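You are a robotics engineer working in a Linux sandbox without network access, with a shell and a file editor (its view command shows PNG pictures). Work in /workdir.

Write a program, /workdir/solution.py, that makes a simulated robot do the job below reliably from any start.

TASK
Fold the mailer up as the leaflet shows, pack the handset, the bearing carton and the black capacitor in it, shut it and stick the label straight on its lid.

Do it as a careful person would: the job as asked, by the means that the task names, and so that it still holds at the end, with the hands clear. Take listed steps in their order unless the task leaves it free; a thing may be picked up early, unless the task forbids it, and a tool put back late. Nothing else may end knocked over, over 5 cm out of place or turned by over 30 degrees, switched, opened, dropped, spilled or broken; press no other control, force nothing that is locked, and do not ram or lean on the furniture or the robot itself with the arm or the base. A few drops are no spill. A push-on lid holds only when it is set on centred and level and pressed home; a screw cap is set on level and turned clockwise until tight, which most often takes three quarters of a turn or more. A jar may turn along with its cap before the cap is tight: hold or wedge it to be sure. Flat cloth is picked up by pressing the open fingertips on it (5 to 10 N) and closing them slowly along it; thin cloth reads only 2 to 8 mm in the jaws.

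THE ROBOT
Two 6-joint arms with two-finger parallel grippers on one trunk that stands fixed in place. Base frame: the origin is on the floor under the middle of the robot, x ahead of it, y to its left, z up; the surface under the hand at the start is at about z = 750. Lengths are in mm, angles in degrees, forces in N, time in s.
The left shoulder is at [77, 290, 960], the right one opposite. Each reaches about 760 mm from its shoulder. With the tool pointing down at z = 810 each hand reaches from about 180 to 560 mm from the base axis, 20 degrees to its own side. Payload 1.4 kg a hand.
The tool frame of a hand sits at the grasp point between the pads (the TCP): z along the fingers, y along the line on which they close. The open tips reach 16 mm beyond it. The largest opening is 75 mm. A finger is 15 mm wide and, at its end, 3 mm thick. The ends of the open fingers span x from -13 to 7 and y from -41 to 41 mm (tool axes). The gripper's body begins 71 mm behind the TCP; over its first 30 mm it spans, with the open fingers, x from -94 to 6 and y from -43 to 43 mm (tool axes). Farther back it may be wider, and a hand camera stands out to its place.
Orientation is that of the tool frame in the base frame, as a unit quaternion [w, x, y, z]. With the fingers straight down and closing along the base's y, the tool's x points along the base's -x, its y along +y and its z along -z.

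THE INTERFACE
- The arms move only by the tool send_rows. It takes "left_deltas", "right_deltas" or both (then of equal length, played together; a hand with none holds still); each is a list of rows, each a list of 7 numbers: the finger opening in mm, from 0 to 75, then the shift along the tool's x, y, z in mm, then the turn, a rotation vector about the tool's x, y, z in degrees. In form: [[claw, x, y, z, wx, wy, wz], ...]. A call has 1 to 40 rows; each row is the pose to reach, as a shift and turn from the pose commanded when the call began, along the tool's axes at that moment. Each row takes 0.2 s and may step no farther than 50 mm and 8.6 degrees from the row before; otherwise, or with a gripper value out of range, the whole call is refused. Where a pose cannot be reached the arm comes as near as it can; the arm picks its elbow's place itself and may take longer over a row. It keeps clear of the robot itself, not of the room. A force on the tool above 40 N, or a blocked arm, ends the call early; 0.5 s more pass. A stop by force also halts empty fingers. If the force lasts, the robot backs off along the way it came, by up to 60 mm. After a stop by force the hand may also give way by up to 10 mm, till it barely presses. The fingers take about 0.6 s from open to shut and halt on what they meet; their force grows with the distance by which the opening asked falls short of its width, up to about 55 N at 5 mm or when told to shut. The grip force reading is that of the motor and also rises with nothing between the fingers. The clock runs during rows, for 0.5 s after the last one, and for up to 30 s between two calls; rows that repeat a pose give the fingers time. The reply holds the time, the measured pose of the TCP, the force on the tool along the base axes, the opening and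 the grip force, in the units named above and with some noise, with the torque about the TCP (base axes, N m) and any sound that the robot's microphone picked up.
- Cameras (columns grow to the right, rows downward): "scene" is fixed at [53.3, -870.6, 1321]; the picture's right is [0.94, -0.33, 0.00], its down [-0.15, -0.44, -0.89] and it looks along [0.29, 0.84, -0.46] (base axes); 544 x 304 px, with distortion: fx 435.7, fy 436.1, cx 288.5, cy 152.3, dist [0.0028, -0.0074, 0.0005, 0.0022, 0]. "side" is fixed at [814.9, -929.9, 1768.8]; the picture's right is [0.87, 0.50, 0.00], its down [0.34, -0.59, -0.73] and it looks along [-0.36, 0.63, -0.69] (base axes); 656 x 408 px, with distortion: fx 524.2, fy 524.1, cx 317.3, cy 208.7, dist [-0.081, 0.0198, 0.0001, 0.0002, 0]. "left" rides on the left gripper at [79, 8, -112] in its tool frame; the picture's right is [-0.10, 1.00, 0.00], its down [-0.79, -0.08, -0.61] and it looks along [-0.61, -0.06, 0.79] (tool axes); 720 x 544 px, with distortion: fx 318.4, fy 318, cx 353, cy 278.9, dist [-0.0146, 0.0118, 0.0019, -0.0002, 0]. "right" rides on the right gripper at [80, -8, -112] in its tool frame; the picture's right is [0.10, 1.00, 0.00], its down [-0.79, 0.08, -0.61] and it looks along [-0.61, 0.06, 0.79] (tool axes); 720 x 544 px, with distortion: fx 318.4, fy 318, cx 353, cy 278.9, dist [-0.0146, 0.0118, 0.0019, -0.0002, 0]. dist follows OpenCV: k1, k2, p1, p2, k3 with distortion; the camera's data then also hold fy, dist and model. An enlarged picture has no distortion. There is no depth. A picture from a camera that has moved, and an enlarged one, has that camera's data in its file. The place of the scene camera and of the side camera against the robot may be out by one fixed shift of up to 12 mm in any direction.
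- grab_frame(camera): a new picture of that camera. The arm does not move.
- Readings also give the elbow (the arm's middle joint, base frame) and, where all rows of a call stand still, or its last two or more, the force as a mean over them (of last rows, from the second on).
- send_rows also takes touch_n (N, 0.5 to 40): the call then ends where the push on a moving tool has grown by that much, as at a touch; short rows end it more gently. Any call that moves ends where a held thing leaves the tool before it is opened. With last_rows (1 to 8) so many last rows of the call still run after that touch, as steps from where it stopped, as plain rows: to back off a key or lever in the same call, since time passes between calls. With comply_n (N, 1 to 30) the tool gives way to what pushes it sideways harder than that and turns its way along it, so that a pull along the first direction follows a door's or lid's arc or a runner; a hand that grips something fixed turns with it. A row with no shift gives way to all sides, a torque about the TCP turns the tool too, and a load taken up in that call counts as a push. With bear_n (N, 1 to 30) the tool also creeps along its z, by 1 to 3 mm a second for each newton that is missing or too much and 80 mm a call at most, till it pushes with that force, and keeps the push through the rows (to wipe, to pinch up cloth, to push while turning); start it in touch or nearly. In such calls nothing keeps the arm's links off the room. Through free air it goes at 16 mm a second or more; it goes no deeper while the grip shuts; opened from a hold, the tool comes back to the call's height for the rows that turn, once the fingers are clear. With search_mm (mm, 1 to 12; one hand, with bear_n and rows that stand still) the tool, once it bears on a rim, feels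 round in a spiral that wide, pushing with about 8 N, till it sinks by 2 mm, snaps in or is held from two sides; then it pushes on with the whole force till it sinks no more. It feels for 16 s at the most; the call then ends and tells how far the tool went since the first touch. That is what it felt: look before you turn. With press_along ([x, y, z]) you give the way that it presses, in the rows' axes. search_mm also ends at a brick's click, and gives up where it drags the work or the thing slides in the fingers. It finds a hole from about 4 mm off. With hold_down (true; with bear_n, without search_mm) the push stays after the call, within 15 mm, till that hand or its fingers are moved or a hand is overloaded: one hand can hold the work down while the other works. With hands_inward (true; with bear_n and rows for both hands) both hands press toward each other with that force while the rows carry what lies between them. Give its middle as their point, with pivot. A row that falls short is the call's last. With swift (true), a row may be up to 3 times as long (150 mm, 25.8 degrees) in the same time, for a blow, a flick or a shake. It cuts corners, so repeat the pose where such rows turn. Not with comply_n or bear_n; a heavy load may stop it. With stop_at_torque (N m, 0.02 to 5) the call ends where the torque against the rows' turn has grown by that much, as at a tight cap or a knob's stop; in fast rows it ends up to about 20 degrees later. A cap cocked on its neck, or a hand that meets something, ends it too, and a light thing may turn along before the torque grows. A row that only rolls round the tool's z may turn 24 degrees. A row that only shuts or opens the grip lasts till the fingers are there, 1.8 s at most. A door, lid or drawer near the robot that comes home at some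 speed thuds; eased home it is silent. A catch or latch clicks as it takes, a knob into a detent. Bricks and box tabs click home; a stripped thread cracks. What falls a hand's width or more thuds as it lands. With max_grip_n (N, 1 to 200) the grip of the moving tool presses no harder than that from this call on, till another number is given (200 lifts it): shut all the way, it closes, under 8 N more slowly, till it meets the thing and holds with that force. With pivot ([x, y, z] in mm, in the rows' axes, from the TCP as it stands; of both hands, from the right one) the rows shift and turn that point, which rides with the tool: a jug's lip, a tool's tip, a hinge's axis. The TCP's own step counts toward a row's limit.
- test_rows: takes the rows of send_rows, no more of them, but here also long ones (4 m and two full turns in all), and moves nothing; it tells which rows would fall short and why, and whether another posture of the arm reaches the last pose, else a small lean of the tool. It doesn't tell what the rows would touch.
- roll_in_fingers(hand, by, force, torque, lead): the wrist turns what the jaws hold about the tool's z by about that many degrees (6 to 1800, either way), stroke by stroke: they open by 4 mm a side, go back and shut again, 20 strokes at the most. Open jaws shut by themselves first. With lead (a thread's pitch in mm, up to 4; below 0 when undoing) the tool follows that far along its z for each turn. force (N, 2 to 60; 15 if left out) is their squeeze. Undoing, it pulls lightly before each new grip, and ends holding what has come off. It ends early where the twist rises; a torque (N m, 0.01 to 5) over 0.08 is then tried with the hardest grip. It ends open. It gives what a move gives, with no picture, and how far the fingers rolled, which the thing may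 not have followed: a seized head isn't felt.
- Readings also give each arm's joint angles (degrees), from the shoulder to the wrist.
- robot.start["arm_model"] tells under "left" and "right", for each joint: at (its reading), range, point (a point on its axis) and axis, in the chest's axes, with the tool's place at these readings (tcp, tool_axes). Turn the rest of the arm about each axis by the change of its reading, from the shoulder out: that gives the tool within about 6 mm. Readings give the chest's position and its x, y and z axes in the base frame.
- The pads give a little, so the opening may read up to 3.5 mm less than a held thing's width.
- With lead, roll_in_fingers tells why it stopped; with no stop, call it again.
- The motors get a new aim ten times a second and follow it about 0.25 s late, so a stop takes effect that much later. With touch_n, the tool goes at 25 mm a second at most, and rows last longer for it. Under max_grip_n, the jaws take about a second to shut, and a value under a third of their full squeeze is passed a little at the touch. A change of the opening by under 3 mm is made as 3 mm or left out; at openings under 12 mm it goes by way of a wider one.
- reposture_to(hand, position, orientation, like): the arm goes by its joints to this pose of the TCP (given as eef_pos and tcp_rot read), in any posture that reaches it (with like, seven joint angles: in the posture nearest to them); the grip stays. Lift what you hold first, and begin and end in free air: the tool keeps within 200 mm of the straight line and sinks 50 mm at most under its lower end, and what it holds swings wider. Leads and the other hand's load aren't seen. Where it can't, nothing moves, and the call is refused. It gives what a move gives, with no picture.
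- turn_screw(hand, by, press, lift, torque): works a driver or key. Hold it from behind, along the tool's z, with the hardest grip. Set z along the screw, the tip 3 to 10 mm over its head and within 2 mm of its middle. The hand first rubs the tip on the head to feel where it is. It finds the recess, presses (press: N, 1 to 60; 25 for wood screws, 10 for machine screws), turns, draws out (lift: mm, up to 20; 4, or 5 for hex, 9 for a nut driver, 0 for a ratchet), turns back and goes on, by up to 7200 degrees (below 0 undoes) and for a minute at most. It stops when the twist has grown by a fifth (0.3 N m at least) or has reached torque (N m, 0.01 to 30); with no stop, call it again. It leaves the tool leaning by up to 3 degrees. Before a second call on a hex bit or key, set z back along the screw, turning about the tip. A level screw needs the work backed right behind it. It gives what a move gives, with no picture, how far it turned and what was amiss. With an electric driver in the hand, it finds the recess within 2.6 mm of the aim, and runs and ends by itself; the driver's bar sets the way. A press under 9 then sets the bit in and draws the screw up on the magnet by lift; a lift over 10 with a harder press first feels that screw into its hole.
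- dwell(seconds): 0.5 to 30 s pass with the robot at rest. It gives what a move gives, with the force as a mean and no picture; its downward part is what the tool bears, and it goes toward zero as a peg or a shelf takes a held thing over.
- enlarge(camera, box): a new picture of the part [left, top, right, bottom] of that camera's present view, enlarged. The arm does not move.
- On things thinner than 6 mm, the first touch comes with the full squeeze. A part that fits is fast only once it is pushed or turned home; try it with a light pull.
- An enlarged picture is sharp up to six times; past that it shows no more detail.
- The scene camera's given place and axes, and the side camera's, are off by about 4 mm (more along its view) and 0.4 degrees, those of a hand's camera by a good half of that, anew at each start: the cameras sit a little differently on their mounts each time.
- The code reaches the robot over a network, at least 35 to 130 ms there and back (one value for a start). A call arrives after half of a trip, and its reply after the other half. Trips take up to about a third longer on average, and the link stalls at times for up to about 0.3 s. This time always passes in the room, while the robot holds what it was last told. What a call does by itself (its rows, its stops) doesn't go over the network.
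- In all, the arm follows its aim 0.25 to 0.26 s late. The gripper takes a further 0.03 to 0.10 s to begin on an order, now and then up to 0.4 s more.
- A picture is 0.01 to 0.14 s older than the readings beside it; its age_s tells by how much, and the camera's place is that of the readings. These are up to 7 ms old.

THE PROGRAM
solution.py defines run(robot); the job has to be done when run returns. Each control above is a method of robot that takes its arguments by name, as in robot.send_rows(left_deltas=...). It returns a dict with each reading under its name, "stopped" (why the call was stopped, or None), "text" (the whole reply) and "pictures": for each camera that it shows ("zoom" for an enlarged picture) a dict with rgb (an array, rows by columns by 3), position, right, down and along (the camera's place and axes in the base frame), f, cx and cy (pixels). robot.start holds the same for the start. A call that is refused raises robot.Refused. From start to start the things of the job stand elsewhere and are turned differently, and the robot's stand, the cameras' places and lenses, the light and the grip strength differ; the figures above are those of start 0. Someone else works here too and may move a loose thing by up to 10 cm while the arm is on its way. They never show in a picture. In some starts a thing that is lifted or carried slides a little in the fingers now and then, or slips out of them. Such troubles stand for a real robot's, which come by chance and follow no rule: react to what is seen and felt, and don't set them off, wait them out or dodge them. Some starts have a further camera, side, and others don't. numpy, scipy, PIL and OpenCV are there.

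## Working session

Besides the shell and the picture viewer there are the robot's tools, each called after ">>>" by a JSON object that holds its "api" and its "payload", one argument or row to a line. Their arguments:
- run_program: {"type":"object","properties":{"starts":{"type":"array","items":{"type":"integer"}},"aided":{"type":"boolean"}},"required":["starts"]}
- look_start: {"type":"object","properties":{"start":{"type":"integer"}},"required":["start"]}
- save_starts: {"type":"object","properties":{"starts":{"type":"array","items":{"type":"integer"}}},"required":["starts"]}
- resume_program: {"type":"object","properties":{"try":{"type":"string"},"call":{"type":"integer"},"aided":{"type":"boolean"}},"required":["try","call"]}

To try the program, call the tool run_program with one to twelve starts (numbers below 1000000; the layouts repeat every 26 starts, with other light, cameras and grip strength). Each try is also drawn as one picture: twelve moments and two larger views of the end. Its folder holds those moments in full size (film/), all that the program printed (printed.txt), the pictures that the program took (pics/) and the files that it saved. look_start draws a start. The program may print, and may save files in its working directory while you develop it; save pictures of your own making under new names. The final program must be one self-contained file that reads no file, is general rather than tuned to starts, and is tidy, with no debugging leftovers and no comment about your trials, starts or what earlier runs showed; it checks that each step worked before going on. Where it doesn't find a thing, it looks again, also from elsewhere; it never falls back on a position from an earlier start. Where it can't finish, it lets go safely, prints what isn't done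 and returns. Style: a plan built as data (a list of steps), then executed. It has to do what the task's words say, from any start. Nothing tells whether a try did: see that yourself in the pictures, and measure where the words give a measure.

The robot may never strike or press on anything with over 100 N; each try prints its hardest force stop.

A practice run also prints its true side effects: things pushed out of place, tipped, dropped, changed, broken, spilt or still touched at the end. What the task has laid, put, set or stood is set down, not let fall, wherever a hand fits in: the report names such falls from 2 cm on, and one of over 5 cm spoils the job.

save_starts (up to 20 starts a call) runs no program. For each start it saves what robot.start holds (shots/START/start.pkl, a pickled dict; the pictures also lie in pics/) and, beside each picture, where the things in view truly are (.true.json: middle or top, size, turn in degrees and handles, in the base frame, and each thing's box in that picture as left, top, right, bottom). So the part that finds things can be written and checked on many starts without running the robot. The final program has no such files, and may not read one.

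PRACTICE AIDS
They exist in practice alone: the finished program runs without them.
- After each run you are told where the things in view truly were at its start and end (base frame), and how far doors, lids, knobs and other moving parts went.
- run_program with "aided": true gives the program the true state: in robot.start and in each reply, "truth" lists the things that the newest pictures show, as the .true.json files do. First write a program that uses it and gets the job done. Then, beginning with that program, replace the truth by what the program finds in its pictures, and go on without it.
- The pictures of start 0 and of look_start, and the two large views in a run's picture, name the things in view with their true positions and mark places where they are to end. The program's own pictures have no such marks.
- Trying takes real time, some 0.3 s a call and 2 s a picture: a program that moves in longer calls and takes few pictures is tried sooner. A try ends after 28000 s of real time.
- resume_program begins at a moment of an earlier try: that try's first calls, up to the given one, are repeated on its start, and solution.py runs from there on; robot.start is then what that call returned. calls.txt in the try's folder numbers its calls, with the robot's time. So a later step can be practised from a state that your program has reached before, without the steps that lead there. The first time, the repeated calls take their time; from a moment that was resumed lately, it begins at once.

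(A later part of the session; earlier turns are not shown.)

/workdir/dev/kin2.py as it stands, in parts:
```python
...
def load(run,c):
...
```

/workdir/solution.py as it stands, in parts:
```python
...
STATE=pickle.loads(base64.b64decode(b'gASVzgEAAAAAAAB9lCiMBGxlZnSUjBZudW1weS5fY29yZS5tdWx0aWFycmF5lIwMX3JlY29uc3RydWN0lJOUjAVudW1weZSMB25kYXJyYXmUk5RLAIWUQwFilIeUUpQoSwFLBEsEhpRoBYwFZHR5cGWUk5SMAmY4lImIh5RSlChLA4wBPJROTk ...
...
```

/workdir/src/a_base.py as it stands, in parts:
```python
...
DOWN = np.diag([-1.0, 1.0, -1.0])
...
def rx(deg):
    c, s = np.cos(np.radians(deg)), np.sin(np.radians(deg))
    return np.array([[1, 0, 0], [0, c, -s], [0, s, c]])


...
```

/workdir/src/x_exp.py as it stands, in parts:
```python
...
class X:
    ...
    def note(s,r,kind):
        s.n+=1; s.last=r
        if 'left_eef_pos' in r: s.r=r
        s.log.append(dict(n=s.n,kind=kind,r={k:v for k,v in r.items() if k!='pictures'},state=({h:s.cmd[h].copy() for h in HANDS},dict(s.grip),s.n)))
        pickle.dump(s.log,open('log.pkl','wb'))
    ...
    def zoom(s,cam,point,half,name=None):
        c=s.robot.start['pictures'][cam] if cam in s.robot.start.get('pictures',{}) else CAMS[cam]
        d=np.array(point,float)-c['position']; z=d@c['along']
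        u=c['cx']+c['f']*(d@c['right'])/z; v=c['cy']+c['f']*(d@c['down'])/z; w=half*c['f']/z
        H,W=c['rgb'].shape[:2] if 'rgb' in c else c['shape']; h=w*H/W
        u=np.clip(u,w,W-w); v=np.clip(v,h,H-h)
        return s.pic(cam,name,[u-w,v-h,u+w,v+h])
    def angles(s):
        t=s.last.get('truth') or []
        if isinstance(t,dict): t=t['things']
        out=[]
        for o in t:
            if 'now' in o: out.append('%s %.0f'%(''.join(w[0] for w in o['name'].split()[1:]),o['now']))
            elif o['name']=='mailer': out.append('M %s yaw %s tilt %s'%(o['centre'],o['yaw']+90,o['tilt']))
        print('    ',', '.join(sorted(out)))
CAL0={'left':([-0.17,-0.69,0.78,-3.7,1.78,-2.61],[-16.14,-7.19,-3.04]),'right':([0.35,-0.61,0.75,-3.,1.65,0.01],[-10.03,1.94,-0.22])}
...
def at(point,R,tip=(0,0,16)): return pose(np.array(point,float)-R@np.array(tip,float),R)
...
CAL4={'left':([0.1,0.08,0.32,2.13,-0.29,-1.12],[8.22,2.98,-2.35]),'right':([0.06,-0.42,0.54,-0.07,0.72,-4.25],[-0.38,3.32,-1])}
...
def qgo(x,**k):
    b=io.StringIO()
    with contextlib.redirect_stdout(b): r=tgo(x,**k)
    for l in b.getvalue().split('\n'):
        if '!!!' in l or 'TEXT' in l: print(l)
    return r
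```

```bash
cd /workdir; ls; ls src exp dev runs
```

```text
build.py
dev
exp
pics
runs
shots
solution.py
src
start0
dev:
arm0.py
geo.py
kin1.py
kin2.py
lg.py
m.png
mont.py
pnp.py
rect.py
summ.py

exp:
e1.py
e10.py
e11.py
e2.py
e3.py
e4.py
e5.py
e6.py
e7.py
e8.py
e9.py

runs:
003_start0
004_start0
005_start0
006_start0
007_start0
007_start4
008_start0
009_start0
010_start0
011_start0
012_start4
013_start4
014_start4
015_start4
016_start4
017_start0
018_start4

src:
a_base.py
b_model.py
x_exp.py
```

```bash
cd /workdir; cat src/a_base.py src/b_model.py src/x_exp.py build.py
```

```text
import numpy as np
import cv2
from scipy.spatial.transform import Rotation as Rot

HANDS = ('left', 'right')
SIGN = {'left': 1, 'right': -1}
DOWN = np.diag([-1.0, 1.0, -1.0])
JOINT_RANGE = np.array([[-148, 173], [-88, 118], [2, 175], [-88, 88], [2, 178], [-118, 118]], float)


def rx(deg):
    c, s = np.cos(np.radians(deg)), np.sin(np.radians(deg))
    return np.array([[1, 0, 0], [0, c, -s], [0, s, c]])


def ry(deg):
    c, s = np.cos(np.radians(deg)), np.sin(np.radians(deg))
    return np.array([[c, 0, s], [0, 1, 0], [-s, 0, c]])


def rz(deg):
    c, s = np.cos(np.radians(deg)), np.sin(np.radians(deg))
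    return np.array([[c, -s, 0], [s, c, 0], [0, 0, 1]])


def turn(vector):
    """The rotation matrix of a rotation vector in degrees."""
    return cv2.Rodrigues(np.radians(np.asarray(vector, float)))[0]


def turn_vector(matrix):
    return Rot.from_matrix(matrix).as_rotvec(degrees=True)


def unit(v):
    v = np.asarray(v, float)
    return v / np.linalg.norm(v)


def pose(position=(0, 0, 0), rotation=None):
    T = np.eye(4)
    T[:3, 3] = position
    if rotation is not None:
        T[:3, :3] = rotation
    return T


def inv(T):
    return pose(-T[:3, :3].T @ T[:3, 3], T[:3, :3].T)


def apply(T, points):
    return np.asarray(points, float) @ T[:3, :3].T + T[:3, 3]


def blend(A, B, t):
    w = turn_vector(A[:3, :3].T @ B[:3, :3])
    return pose(A[:3, 3] + t * (B[:3, 3] - A[:3, 3]), A[:3, :3] @ turn(w * t))


def gap(A, B):
    """Distance in mm and angle in degrees between two poses."""
    return np.linalg.norm(B[:3, 3] - A[:3, 3]), np.linalg.norm(turn_vector(A[:3, :3].T @ B[:3, :3]))


def link_frames(hand, q):
    """Frames of the turret, upper arm, forearm, wrist link, roll motor and tool."""
    s = SIGN[hand]
    turret = pose((60, 300 * s, 960), rz(-s * q[0]))
    upper = turret @ pose((20, 0, 0), ry(q[1]))
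    fore = upper @ pose((0, 0, 264), ry(q[2] - 90))
    wrist = fore @ pose((245, 0, 60), ry(q[3] - 90))
    motor = wrist @ pose((0, 0, -74), rx(s * (q[4] - 90)))
    tool = motor @ pose(rotation=rz(s * q[5])) @ pose((-44, 0, -166.3), DOWN)
    return turret, upper, fore, wrist, motor, tool


def forward(hand, q):
    return link_frames(hand, q)[-1]


def inverse(hand, T):
    """Joint angles for a tool pose, or None where it is too far away."""
    s = SIGN[hand]
    w = apply(T, (-44, 0, -166.3)) - (60, 300 * s, 960)
    yaw = np.degrees(np.arctan2(w[1], w[0]))
    M = rz(-yaw) @ T[:3, :3] @ DOWN
    pitch = np.arctan2(M[0, 2], M[2, 2])
    side = np.degrees(np.arcsin(np.clip(-M[1, 2], -1, 1)))
    roll = np.degrees(np.arctan2(M[1, 0], M[1, 1]))
    r = np.hypot(w[0], w[1]) - 20 + 74 * np.sin(pitch)
    z = w[2] + 74 * np.cos(pitch)
    fore = np.hypot(245, 60)
    c = (r * r + z * z - 264 ** 2 - fore ** 2) / (2 * 264 * fore)
    if abs(c) > 1:
        return None
    bend = np.arccos(c)
    q2 = np.degrees(np.arctan2(r, z) - np.arctan2(fore * np.sin(bend), 264 + fore * c))
    q3 = np.degrees(bend + np.arctan2(60, 245))
    return np.array([-s * yaw, q2, q3, 180 + np.degrees(pitch) - q2 - q3, 90 + s * side, s * roll])


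def joint_margin(hand, T):
    """Degrees left to the nearest joint limit or to the stretched elbow; below 0 out of reach."""
    q = inverse(hand, T)
    if q is None:
        return -90.0
    return min((q - JOINT_RANGE[:, 0]).min(), (JOINT_RANGE[:, 1] - q).min(), q[2] - 24)


def read_pose(reading, hand):
    w, x, y, z = reading[hand + '_tcp_rot']
    return pose(reading[hand + '_eef_pos'], Rot.from_quat([x, y, z, w]).as_matrix())


def read_joints(reading, hand):
    return np.delete(np.array(reading[hand + '_joint angles'], float), 2)
BOARD_Z = 762.0
CARD = 1.6


def mirrored(points):
    return [(x, -y) for x, y in points[::-1]]


def build_panels():
    """The flat blank in its own frame: name -> (parent, point on the crease, fold axis, outline)."""
    notch = [(-118 + 10.5 * np.sin(a), -10.5 * np.cos(a)) for a in np.linspace(0, np.pi, 7)]
    corner = [(263 + 22 * np.sin(a), 51 + 22 * np.cos(a)) for a in np.linspace(0, np.pi / 2, 5)]
    ear = [(58, 83.3), (58.2, 131), (62.1, 135), (101, 135), (114.8, 110.6), (116.4, 83.3)]
    wing = [(121, 77.5), (121.7, 86.4), (125.6, 96), (131.3, 104.1), (139, 111.8), (152.5, 121.8),
            (166.7, 130.8), (204.8, 130.8), (223.3, 77.5)]
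    panels = {
        'floor': (None, None, None, [(-56, -86), (-56, 86), (56, 86), (56, -86)]),
        'front': ('floor', (-56, 0), (0, 1), [(-56, 83.3), (-56, -83.3), (-118, -83.3)] + notch + [(-118, 83.3)]),
        'back': ('floor', (56, 0), (0, -1), [(56, -83.3), (56, 83.3), (118, 83.3), (118, -83.3)]),
        'lid': ('back', (118, 0), (0, -1), [(118, -77.5), (118, 77.5), (228.3, 77.5), (228.3, -77.5)]),
        'tuck': ('lid', (228.3, 0), (0, -1), [(228.3, -73), (228.3, 73)] + corner + mirrored(corner)),
    }
    for side, s in (('L', 1), ('R', -1)):
        for name, parent, crease, outline in (
                ('front_ear', 'front', 83.3, [(-x, y) for x, y in ear[::-1]]),
                ('back_ear', 'back', 83.3, ear),
                ('outer', 'floor', 86, [(-57, 86), (-57, 147.6), (57, 147.6), (57, 86)]),
                ('top', 'outer' + side, 147.8, [(-53.7, 147.8), (-53.7, 152.6), (53.7, 152.6), (53.7, 147.8)]),
                ('inner', 'top' + side, 152.6, [(-53.7, 152.6), (-51, 212.6), (51, 212.6), (53.7, 152.6)]),
                ('wing', 'lid', 77.5, wing)):
            panels[name + side] = (parent, (0, s * crease), (s, 0), outline if s > 0 else mirrored(outline))
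    return {name: (parent, point, axis, np.array(outline, float))
            for name, (parent, point, axis, outline) in panels.items()}


PANELS = build_panels()
CREASES = [name for name in PANELS if name != 'floor']


def panel_poses(floor, angles):
    """For every panel, the map from flat blank coordinates to the base frame."""
    poses = {'floor': floor}
    for name in CREASES:
        parent, point, axis, _ = PANELS[name]
        angle = angles.get(name, 0.0)
        R = rx(axis[0] * angle) if axis[0] else ry(axis[1] * angle)
        p = np.array([point[0], point[1], 0.0])
        poses[name] = poses[parent] @ pose(p - R @ p, R)
    return poses


def inside(outline, points):
    """Which of the 2-d points lie in the polygon."""
    a, b = outline[:, None, :], np.roll(outline, -1, 0)[:, None, :]
    x, y = points[:, 0], points[:, 1]
    dy = b[..., 1] - a[..., 1]
    cross = a[..., 0] + (y - a[..., 1]) * (b[..., 0] - a[..., 0]) / np.where(dy == 0, 1e-9, dy)
    return (((a[..., 1] > y) != (b[..., 1] > y)) & (x < cross)).sum(0) % 2 == 1
import pickle, os
np.set_printoptions(precision=1, suppress=True, linewidth=200)
class X:
    def __init__(s, robot, state=None):
        s.robot=robot; s.r=robot.start; s.n=0; s.log=[]
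        s.cmd={h:read_pose(s.r,h) for h in HANDS}; s.grip={h:75. for h in HANDS}
        if state: s.cmd,s.grip,s.n=state
    def note(s,r,kind):
        s.n+=1; s.last=r
        if 'left_eef_pos' in r: s.r=r
        s.log.append(dict(n=s.n,kind=kind,r={k:v for k,v in r.items() if k!='pictures'},state=({h:s.cmd[h].copy() for h in HANDS},dict(s.grip),s.n)))
        pickle.dump(s.log,open('log.pkl','wb'))
    def go(s, left=None, right=None, gl=None, gr=None, mm=25, deg=6, hold=0, quiet=False, **kw):
        P={h:(p if isinstance(p,list) else [p]) for h,p in (('left',left),('right',right)) if p is not None}
        for h,g in (('left',gl),('right',gr)):
            if g is not None:
                s.grip[h]=g; P.setdefault(h,[s.cmd[h]])
        K=max(len(p) for p in P.values())
        P={h:[s.cmd[h]]+p+[p[-1]]*(K-len(p)) for h,p in P.items()}
        rows={h:[] for h in P}
        for k in range(K):
            n=max(int(np.ceil(max(gap(p[k],p[k+1])[0]/mm,gap(p[k],p[k+1])[1]/deg,1e-3))) for p in P.values())
            for h,p in P.items(): rows[h]+=[blend(p[k],p[k+1],(i+1)/n) for i in range(n)]
        for h in P:
            rows[h]+=[rows[h][-1]]*hold
            m=min(joint_margin(h,T) for T in rows[h])
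            if m<0.5: print('!!! margin',h,m,[inverse(h,T) for T in rows[h] if joint_margin(h,T)==m][:1])
        N=len(rows[h])
        for a in range(0,N,40):
            args={}
            for h in P:
                D=[inv(s.cmd[h])@T for T in rows[h][a:a+40]]
                args[h+'_deltas']=[[float(s.grip[h]),*map(float,d[:3,3]),*map(float,turn_vector(d[:3,:3]))] for d in D]
                s.cmd[h]=rows[h][a:a+40][-1]
            r=s.robot.test_rows(**args); s.note(r,'test')
            if 'every row' not in r['text']: print('  TEXT test',s.n,r['text'][:400])
            r=s.robot.send_rows(**args,**kw); s.note(r,'rows')
            t=r['text'].split('clock')[0].strip()
            if r['stopped'] or t: print('  TEXT',r['stopped'],t)
            if r['stopped']:
                for h in P: s.cmd[h]=read_pose(r,h)
                break
        if not quiet:
            for h in P:
                T=read_pose(r,h)
                print(s.n,'t%.0f'%r['clock'],h[0],T[:3,3],'err',T[:3,3]-s.cmd[h][:3,3],turn_vector(T[:3,:3]@s.cmd[h][:3,:3].T),'F',np.array(r[h+'_ft_force']),'w',r[h+'_gripper_width'])
        return r
    def pic(s,cam,name=None,box=None):
        r=s.robot.enlarge(camera=cam,box=[float(b) for b in box]) if box is not None else s.robot.grab_frame(camera=cam)
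        s.note(r,'pic'); p=r['pictures']['zoom' if box is not None else cam]
        if name:
            cv2.imwrite(name+'.png',p['rgb'][:,:,::-1]); p['reading']={k:v for k,v in s.r.items() if k not in('pictures','truth','text')}; p['truth']=r.get('truth'); p['cam']=cam; pickle.dump(p,open(name+'.pkl','wb'))
        return p
    def zoom(s,cam,point,half,name=None):
        c=s.robot.start['pictures'][cam] if cam in s.robot.start.get('pictures',{}) else CAMS[cam]
        d=np.array(point,float)-c['position']; z=d@c['along']
        u=c['cx']+c['f']*(d@c['right'])/z; v=c['cy']+c['f']*(d@c['down'])/z; w=half*c['f']/z
        H,W=c['rgb'].shape[:2] if 'rgb' in c else c['shape']; h=w*H/W
        u=np.clip(u,w,W-w); v=np.clip(v,h,H-h)
        return s.pic(cam,name,[u-w,v-h,u+w,v+h])
    def angles(s):
        t=s.last.get('truth') or []
        if isinstance(t,dict): t=t['things']
        out=[]
        for o in t:
            if 'now' in o: out.append('%s %.0f'%(''.join(w[0] for w in o['name'].split()[1:]),o['now']))
            elif o['name']=='mailer': out.append('M %s yaw %s tilt %s'%(o['centre'],o['yaw']+90,o['tilt']))
        print('    ',', '.join(sorted(out)))
CAL0={'left':([-0.17,-0.69,0.78,-3.7,1.78,-2.61],[-16.14,-7.19,-3.04]),'right':([0.35,-0.61,0.75,-3.,1.65,0.01],[-10.03,1.94,-0.22])}
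def t2r(h,T):
    dq,b=CAL0[h]; q=inverse(h,pose(-np.array(b))@T)
    if q is None: raise ValueError('out of reach %s %s'%(h,T[:3,3]))
    return forward(h,q-dq)
def r2t(h,T):
    dq,b=CAL0[h]; return pose(b)@forward(h,inverse(h,T)+dq)
def at(point,R,tip=(0,0,16)): return pose(np.array(point,float)-R@np.array(tip,float),R)
def tgo(x,left=None,right=None,tip=None,**kw):
    c=lambda h,p: None if p is None else [t2r(h,T) for T in (p if isinstance(p,list) else [p])]
    r=x.go(left=c('left',left),right=c('right',right),quiet=True,**kw)
    for h,p in (('left',left),('right',right)):
        if p is not None:
            T=r2t(h,read_pose(r,h)); C=r2t(h,x.cmd[h]); t=(0,0,16) if tip is None else tip
            print(x.n,h[0],'tip',apply(T,t),'err',apply(T,t)-apply(C,t),'F',np.array(r[h+'_ft_force']),'w',r[h+'_gripper_width'])
    return r
def truth(x,name):
    for t in x.last.get('truth') or []:
        if t['name']==name: return t
def Mpose(x):
    t=truth(x,'mailer'); return pose(t['centre'],rz(t['yaw']+90))
CAL4={'left':([0.1,0.08,0.32,2.13,-0.29,-1.12],[8.22,2.98,-2.35]),'right':([0.06,-0.42,0.54,-0.07,0.72,-4.25],[-0.38,3.32,-1])}
import io,contextlib
def qgo(x,**k):
    b=io.StringIO()
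    with contextlib.redirect_stdout(b): r=tgo(x,**k)
    for l in b.getvalue().split('\n'):
        if '!!!' in l or 'TEXT' in l: print(l)
    return r
import sys, pickle, re
import numpy as np
parts=[a for a in sys.argv[1:] if not a.startswith('@')]
out='\n\n'.join(open(p).read() for p in parts)
for a in sys.argv[1:]:
    if a.startswith('@'):   # @run:call  -> embed state
        run,call=a[1:].split(':')
        import glob,base64
        d=glob.glob('runs/%s_*'%run)[0]
        log=pickle.load(open(d+'/log.pkl','rb'))
        st=[l for l in log if l['n']==int(call)][0]['state']
        out+='\nimport base64\nSTATE=pickle.loads(base64.b64decode(%r))\n'%base64.b64encode(pickle.dumps(st))
        s=pickle.load(open('shots/%d/start.pkl'%(int(d.split('start')[1].split('_')[0])%26),'rb'))
        cams={c:{**{k:v for k,v in p.items() if k!='rgb'},'shape':p['rgb'].shape[:2]} for c,p in s['pictures'].items()}
        out+='CAMS=pickle.loads(base64.b64decode(%r))\n'%base64.b64encode(pickle.dumps(cams))
        print(d)
open('solution.py','w').write(out)
compile(out,'s','exec')
```

```bash
cd /workdir; cat exp/e11.py; cat runs/018_start4/printed.txt | tail -40; tail -5 runs/018_start4/calls.txt; cat dev/mont.py
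```

```text
def run(robot):
    CAL0.update(CAL4)
    x=X(robot,STATE); M=pose((374,13,763),rz(1))
    def look(): x.zoom('side',(310,90,790),120,'a%d'%x.n); x.angles()
    R=rx(-50)@DOWN; tip=(-1,38,16)
    P=lambda p,R=R,tip=tip: at(p,R,tip)
    qgo(x,left=P((300,180,800)),gl=75)
    tgo(x,left=[P((268,170,770)),P((268,160,745))],mm=10,tip=tip)
    tgo(x,left=P((270,122,745)),mm=8,tip=tip); look()
    tgo(x,left=P((275,116,765)),mm=5,tip=tip); look()
    tgo(x,left=P((280,110,785)),mm=5,tip=tip); look()
    tgo(x,left=P((285,95,800)),mm=5,tip=tip); look()
10 l tip [271.8 160.8 747.9] err [3.8 0.8 2.9] F [-0.5  2.3  6.1] w 74.4
  TEXT stopped in row 5 (left hand): the force on the tool passed its limit at 40 N (the readings are from after the stop); the commanded pose is now the measured one 
12 l tip [271.9 141.6 748.5] err [0. 0. 0.] F [-1.   0.8  1.6] w 74.4
     M [374.0, 14.0, 763.0] yaw 0.0 tilt 0, bw -0, fw 0, lfe 0, liw 0, low 0, lwt -0, rbe 0, rfe 0, riw 0, row 0, rwt 0
15 l tip [269.7 119.  760.8] err [-5.3  3.  -4.2] F [-0.5  1.1 -1.9] w 74.4
     M [376.0, 0.0, 764.0] yaw 3.0 tilt 0, bw -0, fw 0, lfe 10, liw 0, low -0, lwt -0, rbe 0, rfe 0, riw 0, row 0, rwt 0
18 l tip [274.  112.5 780.7] err [-6.   2.5 -4.3] F [ 1.1 -0.3 -3.8] w 74.6
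     M [376.0, 0.0, 764.0] yaw 3.0 tilt 1, bw -0, fw 1, lfe 32, liw 0, low -0, lwt -0, rbe 1, rfe 1, riw 0, row 1, rwt 0
21 l tip [277.5  98.  793.2] err [-7.5  3.  -6.8] F [-0.2  1.5 -1.6] w 74.6
     M [376.0, 0.0, 764.0] yaw 3.0 tilt 1, bw -0, fw 1, lfe 57, liw 0, low -0, lwt -0, rbe 1, rfe 1, riw 0, row 1, rwt 0
18 23.6 s send_rows
19 23.7 s enlarge
20 23.9 s test_rows
21 25.5 s send_rows
22 25.6 s enlarge
import sys, cv2, numpy as np, glob
# usage: mont.py run cols width name...
d=sorted(glob.glob('/workdir/runs/%s_*'%sys.argv[1]))[0]; cols=int(sys.argv[2]); W=int(sys.argv[3])
ims=[]
for n in sys.argv[4:]:
    for f in sorted(glob.glob(d+'/'+n+'.png')):
        im=cv2.imread(f); im=cv2.resize(im,(W,int(im.shape[0]*W/im.shape[1])),interpolation=cv2.INTER_AREA)
        cv2.putText(im,f.split('/')[-1][:-4],(4,16),0,0.55,(0,0,255),2); ims.append(im)
rows=[]
for i in range(0,len(ims),cols):
    r=ims[i:i+cols]; H=max(a.shape[0] for a in r)
    r=[np.pad(a,((0,H-a.shape[0]),(0,0),(0,0))) for a in r]+[np.zeros((H,W,3),np.uint8)]*(cols-len(r))
    rows.append(np.hstack(r))
cv2.imwrite('/workdir/dev/m.png',np.vstack(rows))
```

View /workdir/start0/pics/000_side.png

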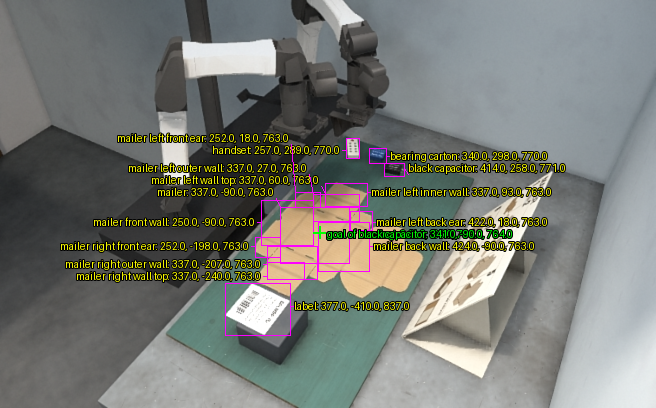

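```bash
cd /workdir; ls runs/018_start4; python3 dev/mont.py 018 2 650 'a*'; ls pics | head -50
```

```text
a12.pkl
a12.png
a15.pkl
a15.png
a18.pkl
a18.png
a21.pkl
a21.png
calls.txt
film
film.png
log.pkl
pics
printed.txt
solution.py
```

View /workdir/dev/m.png

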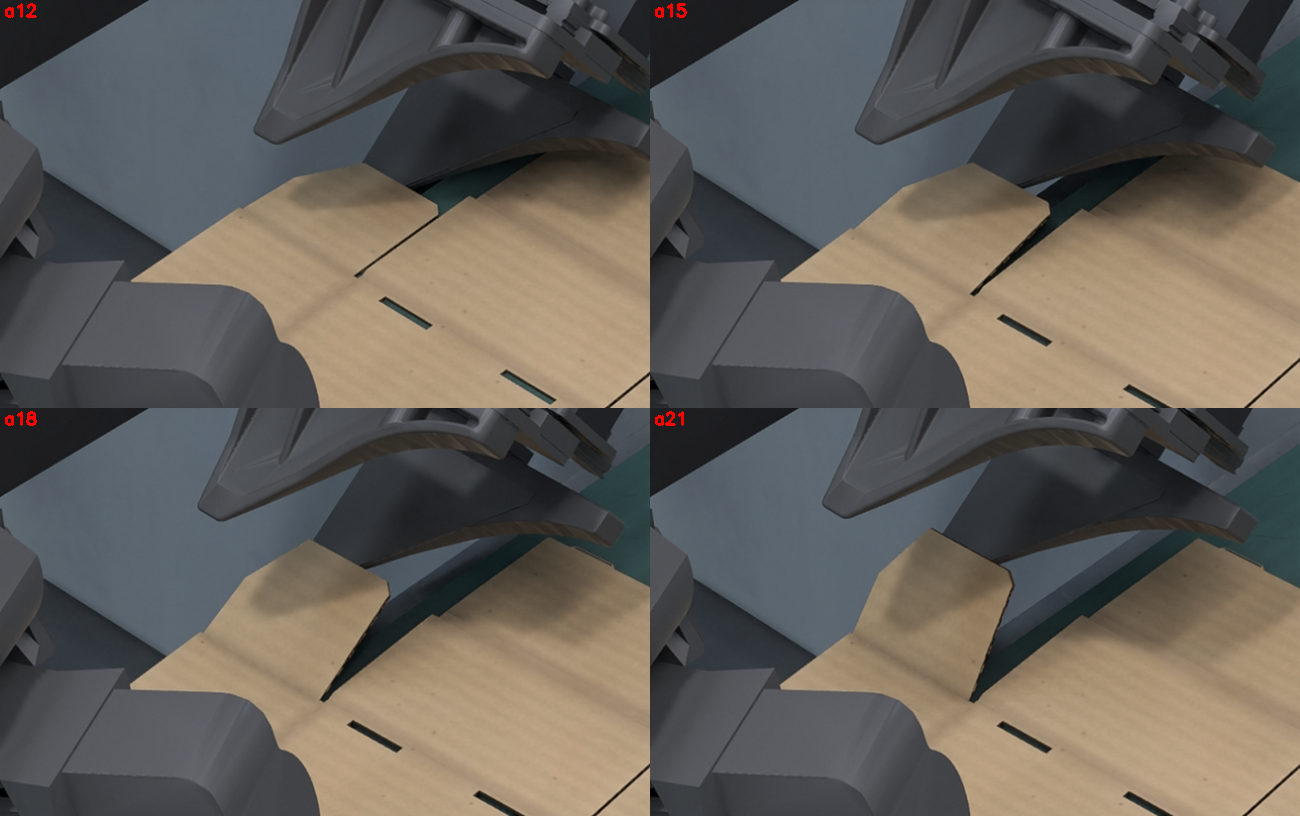

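```bash
cd /workdir; cat > exp/e12.py <<'E'
def run(robot):
    CAL0.update(CAL4)
    x=X(robot,STATE)
    def look(n=None): x.zoom('side',(310,90,790),120,n); x.angles()
    R=rx(-50)@DOWN; tip=(-1,38,16)
    P=lambda p,R=R,tip=tip: at(p,R,tip)
    arc=lambda a,r=38: P((288,83+r*np.cos(np.radians(a)),767+r*np.sin(np.radians(a))))
    back=P((288,125,805))
    qgo(x,left=back); look()
    for a in (95,125,150,170):
        qgo(x,left=[arc(b) for b in np.arange(70,a+1,5)],mm=6); print('fold',a); look('f%d'%a)
        qgo(x,left=[arc(a-20,55),arc(90,60),back],mm=12); look('g%d'%a)
        x.note(robot.dwell(seconds=10),'dwell'); look()
    qgo(x,left=[arc(b) for b in np.arange(70,171,5)],mm=6); print('fold long'); x.note(robot.dwell(seconds=20),'dwell'); look()
    qgo(x,left=[arc(150,55),arc(90,60),back],mm=12); look()
    x.note(robot.dwell(seconds=30),'dwell'); look()
E
python3 build.py src/a_base.py src/x_exp.py exp/e12.py @018:22; python3 -c "
import pickle
l=pickle.load(open('runs/018_start4/log.pkl','rb')); print([(a['n'],a['kind']) for a in l])"; cat runs/018_start4/calls.txt | head -30
```

```text
runs/018_start4
[(7, 'test'), (8, 'rows'), (9, 'test'), (10, 'rows'), (11, 'test'), (12, 'rows'), (13, 'pic'), (14, 'test'), (15, 'rows'), (16, 'pic'), (17, 'test'), (18, 'rows'), (19, 'pic'), (20, 'test'), (21, 'rows'), (22, 'pic')]
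1 3.4 s send_rows
2 5.0 s send_rows
3 7.4 s send_rows
4 9.1 s send_rows
5 9.2 s enlarge
6 12.7 s send_rows
7 12.8 s test_rows
8 15.2 s send_rows
9 15.3 s test_rows
10 17.6 s send_rows
11 17.8 s test_rows
12 19.2 s send_rows
13 19.4 s enlarge
14 19.6 s test_rows
15 21.6 s send_rows
16 21.8 s enlarge
17 21.9 s test_rows
18 23.6 s send_rows
19 23.7 s enlarge
20 23.9 s test_rows
21 25.5 s send_rows
22 25.6 s enlarge
```

>>> {"api": "resume_program", "payload": {
  "try": "018_start4",
  "call": 22,
  "aided": true
}}

```text
start 4: the program ran to its end; ended at 161 s after 44 calls; force stops 1, the hardest at 40 N; side effects: post bearing on the floor; post box is still touched; picture: runs/019_start4/film.png
truly, at the start (base frame, mm): mailer middle [437.0, 10.0, 763.0], turned -90.0 degrees; handset middle [420.0, 396.0, 770.0], turned -44.0 degrees; mailer inside top [441.0, 10.0, 764.0], turned -90.0 degrees; bearing carton middle [320.0, 214.0, 770.0], turned 106.0 degrees; black capacitor middle [486.0, 304.0, 771.0], turned -36.0 degrees; label middle [477.0, -310.0, 837.0], turned -90.0 degrees; mailer right front ear middle [352.0, -98.0, 763.0], turned to -0.0 degrees (shut 90.0, open 0.0); mailer front wall middle [350.0, 10.0, 763.0], turned to 0.0 degrees (shut 90.0, open 0.0); mailer left front ear middle [352.0, 118.0, 763.0], turned to -0.0 degrees (shut 90.0, open 0.0); mailer left inner wall middle [437.0, 193.0, 763.0], turned to -0.0 degrees (shut 90.0, open 0.0); mailer left wall top middle [437.0, 160.0, 763.0], turned to -0.0 degrees (shut 90.0, open 0.0); mailer left outer wall middle [437.0, 127.0, 763.0], turned to 0.0 degrees (shut 90.0, open 0.0); mailer right outer wall middle [437.0, -107.0, 763.0], turned to 0.0 degrees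 (shut 90.0, open 0.0); mailer right wall top middle [437.0, -140.0, 763.0], turned to -0.0 degrees (shut 90.0, open 0.0); mailer right inner wall middle [437.0, -173.0, 763.0], turned to -0.0 degrees (shut 90.0, open 0.0); mailer left back ear middle [522.0, 118.0, 763.0], turned to 0.0 degrees (shut 90.0, open 0.0)
truly, at the end (base frame, mm): mailer middle [376.0, 0.0, 763.0], turned -87.0 degrees; handset middle [420.0, 396.0, 770.0], turned -44.0 degrees; mailer inside top [380.0, 0.0, 764.0], turned -87.0 degrees; black capacitor middle [486.0, 304.0, 771.0], turned -36.0 degrees; label middle [477.0, -310.0, 837.0], turned -90.0 degrees; mailer right outer wall middle [383.0, -117.0, 763.0], turned to 0.5 degrees (shut 90.0, open 0.0); mailer left front ear middle [286.0, 101.0, 774.0], turned to 26.0 degrees (shut 90.0, open 0.0); mailer right front ear middle [297.0, -113.0, 764.0], turned to 0.6 degrees (shut 90.0, open 0.0); mailer front wall middle [290.0, -5.0, 764.0], turned to 1.2 degrees (shut 90.0, open 0.0); mailer right wall top middle [385.0, -150.0, 764.0], turned to 0.0 degrees (shut 90.0, open 0.0); mailer left outer wall middle [370.0, 116.0, 763.0], turned to 0.0 degrees (shut 90.0, open 0.0); mailer right back ear middle [468.0, -104.0, 763.0], turned to 0.7 degrees (shut 90.0, open 0.0); mailer back wall middle [463.0, 4.0, 763.0], turned to -0.0 degrees (shut 90.0, open 0.0); mailer left wall top middle [368.0, 150.0, 763.0], turned to -0.0 degrees (shut 90.0, open 0.0); mailer right inner wall middle [386.0, -183.0, 764.0], turned to -0.0 degrees (shut 90.0, open 0.0); mailer left inner wall middle [367.0, 183.0, 763.0], turned to 0.0 degrees (shut 90.0, open 0.0)
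truly, parts that move: mailer right front ear turns from 90 (shut) to 0 (open) degrees: -0 at the start, -0 to 0.6 on the way, 0.6 at the end; mailer front wall turns from 90 (shut) to 0 (open) degrees: 0 at the start, 0 to 1.3 on the way, 1.2 at the end; mailer left front ear turns from 90 (shut) to 0 (open) degrees: -0 at the start, -0 to 57.4 on the way, 26 at the end; mailer left inner wall turns from 90 (shut) to 0 (open) degrees: -0 at the start, -0 to -0 on the way, 0 at the end; mailer left wall top turns from 90 (shut) to 0 (open) degrees: -0 at the start, -0 to -0 on the way, -0 at the end; mailer left outer wall turns from 90 (shut) to 0 (open) degrees: 0 at the start, 0 to 0 on the way, 0 at the end; mailer right outer wall turns from 90 (shut) to 0 (open) degrees: 0 at the start, 0 to 0.7 on the way, 0.5 at the end; mailer right wall top turns from 90 (shut) to 0 (open) degrees: -0 at the start, -0 to -0 on the way, 0 at the end
     M [376.0, 0.0, 763.0] yaw 3.0 tilt 0, bw -0, fw 1, lfe 26, liw 0, low 0, lwt -0, rbe 1, rfe 1, riw 0, row 0, rwt 0
fold 95
     M [376.0, 0.0, 763.0] yaw 3.0 tilt 0, bw -0, fw 1, lfe 26, liw 0, low 0, lwt -0, rbe 1, rfe 1, riw 0, row 0, rwt 0
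     M [376.0, 0.0, 763.0] yaw 3.0 tilt 0, bw -0, fw 1, lfe 26, liw 0, low 0, lwt -0, rbe 1, rfe 1, riw 0, row 0, rwt 0
     M [376.0, 0.0, 763.0] yaw 3.0 tilt 0, bw -0, fw 1, lfe 26, liw 0, low 0, lwt -0, rbe 1, rfe 1, riw 0, row 0, rwt 0
fold 125
     M [376.0, 0.0, 763.0] yaw 3.0 tilt 0, bw -0, fw 1, lfe 26, liw 0, low 0, lwt -0, rbe 1, rfe 1, riw 0, row 0, rwt 0
     M [376.0, 0.0, 763.0] yaw 3.0 tilt 0, bw -0, fw 1, lfe 26, liw 0, low 0, lwt -0, rbe 1, rfe 1, riw 0, row 0, rwt 0
     M [376.0, 0.0, 763.0] yaw 3.0 tilt 0, bw -0, fw 1, lfe 26, liw 0, low 0, lwt -0, rbe 1, rfe 1, riw 0, row 0, rwt 0
fold 150
     M [376.0, 0.0, 763.0] yaw 3.0 tilt 0, bw -0, fw 1, lfe 26, low 0, lwt -0, rbe 1, rfe 1, riw 0, row 0, rwt 0
     M [376.0, 0.0, 763.0] yaw 3.0 tilt 0, bw -0, fw 1, lfe 26, liw 0, low 0, lwt -0, rbe 1, rfe 1, riw 0, row 0, rwt 0
     M [376.0, 0.0, 763.0] yaw 3.0 tilt 0, bw -0, fw 1, lfe 26, liw 0, low 0, lwt -0, rbe 1, rfe 1, riw -0, row 0, rwt 0
fold 170
     M [376.0, 0.0, 763.0] yaw 3.0 tilt 0, bw -0, fw 1, lfe 26, low 0, lwt -0, rbe 1, rfe 1, riw -0, row 0, rwt 0
     M [376.0, 0.0, 763.0] yaw 3.0 tilt 0, bw -0, fw 1, lfe 26, liw 0, low 0, lwt -0, rbe 1, rfe 1, riw -0, row 0, rwt 0
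     M [376.0, 0.0, 763.0] yaw 3.0 tilt 0, bw -0, fw 1, lfe 26, liw 0, low 0, lwt -0, rbe 1, rfe 1, riw -0, row 0, rwt 0
fold long
     M [376.0, 0.0, 763.0] yaw 3.0 tilt 0, bw -0, fw 1, lfe 26, low 0, lwt -0, rbe 1, rfe 1, riw -0, row 0, rwt 0
     M [376.0, 0.0, 763.0] yaw 3.0 tilt 0, bw -0, fw 1, lfe 26, liw 0, low 0, lwt -0, rbe 1, rfe 1, riw -0, row 0, rwt 0
     M [376.0, 0.0, 763.0] yaw 3.0 tilt 0, bw -0, fw 1, lfe 26, liw 0, low 0, lwt -0, rbe 1, rfe 1, riw -0, row 0, rwt 0
```

```bash
cd /workdir; cat > exp/e12.py <<'E'
def run(robot):
    CAL0.update(CAL4)
    x=X(robot,STATE)
    def look(n=None,tag=''):
        x.zoom('side',(310,90,790),120,n); t=[o for o in x.last['truth'] if 'now' in o and ('left front ear' in o['name'] or 'front wall' in o['name'])]
        print(tag,[(o['name'][7:],o['now']) for o in t])
    R=rx(-50)@DOWN; tip=(-1,38,16)
    P=lambda p,R=R,tip=tip: at(p,R,tip)
    arc=lambda a,r=36: P((288,83+r*np.cos(np.radians(a)),769+r*np.sin(np.radians(a))))
    now=70
    for a,b in ((95,35),(125,60),(150,75),(175,85)):
        qgo(x,left=[arc(c) for c in np.arange(now,a+1,5)],mm=6); look('f%d'%a,'fold')
        qgo(x,left=[arc(c) for c in np.arange(a,b-1,-5)],mm=6); look('g%d'%a,'free'); now=b
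        x.note(robot.dwell(seconds=10),'dwell'); look(None,'10s')
    qgo(x,left=[arc(b) for b in np.arange(now,176,5)],mm=6); x.note(robot.dwell(seconds=20),'dwell'); look(None,'long')
    qgo(x,left=[arc(c) for c in np.arange(175,80,-5)],mm=6); look(None,'free')
    x.note(robot.dwell(seconds=30),'dwell'); look(None,'30s')
E
python3 build.py src/a_base.py src/x_exp.py exp/e12.py @018:22
```

```text
runs/018_start4
```

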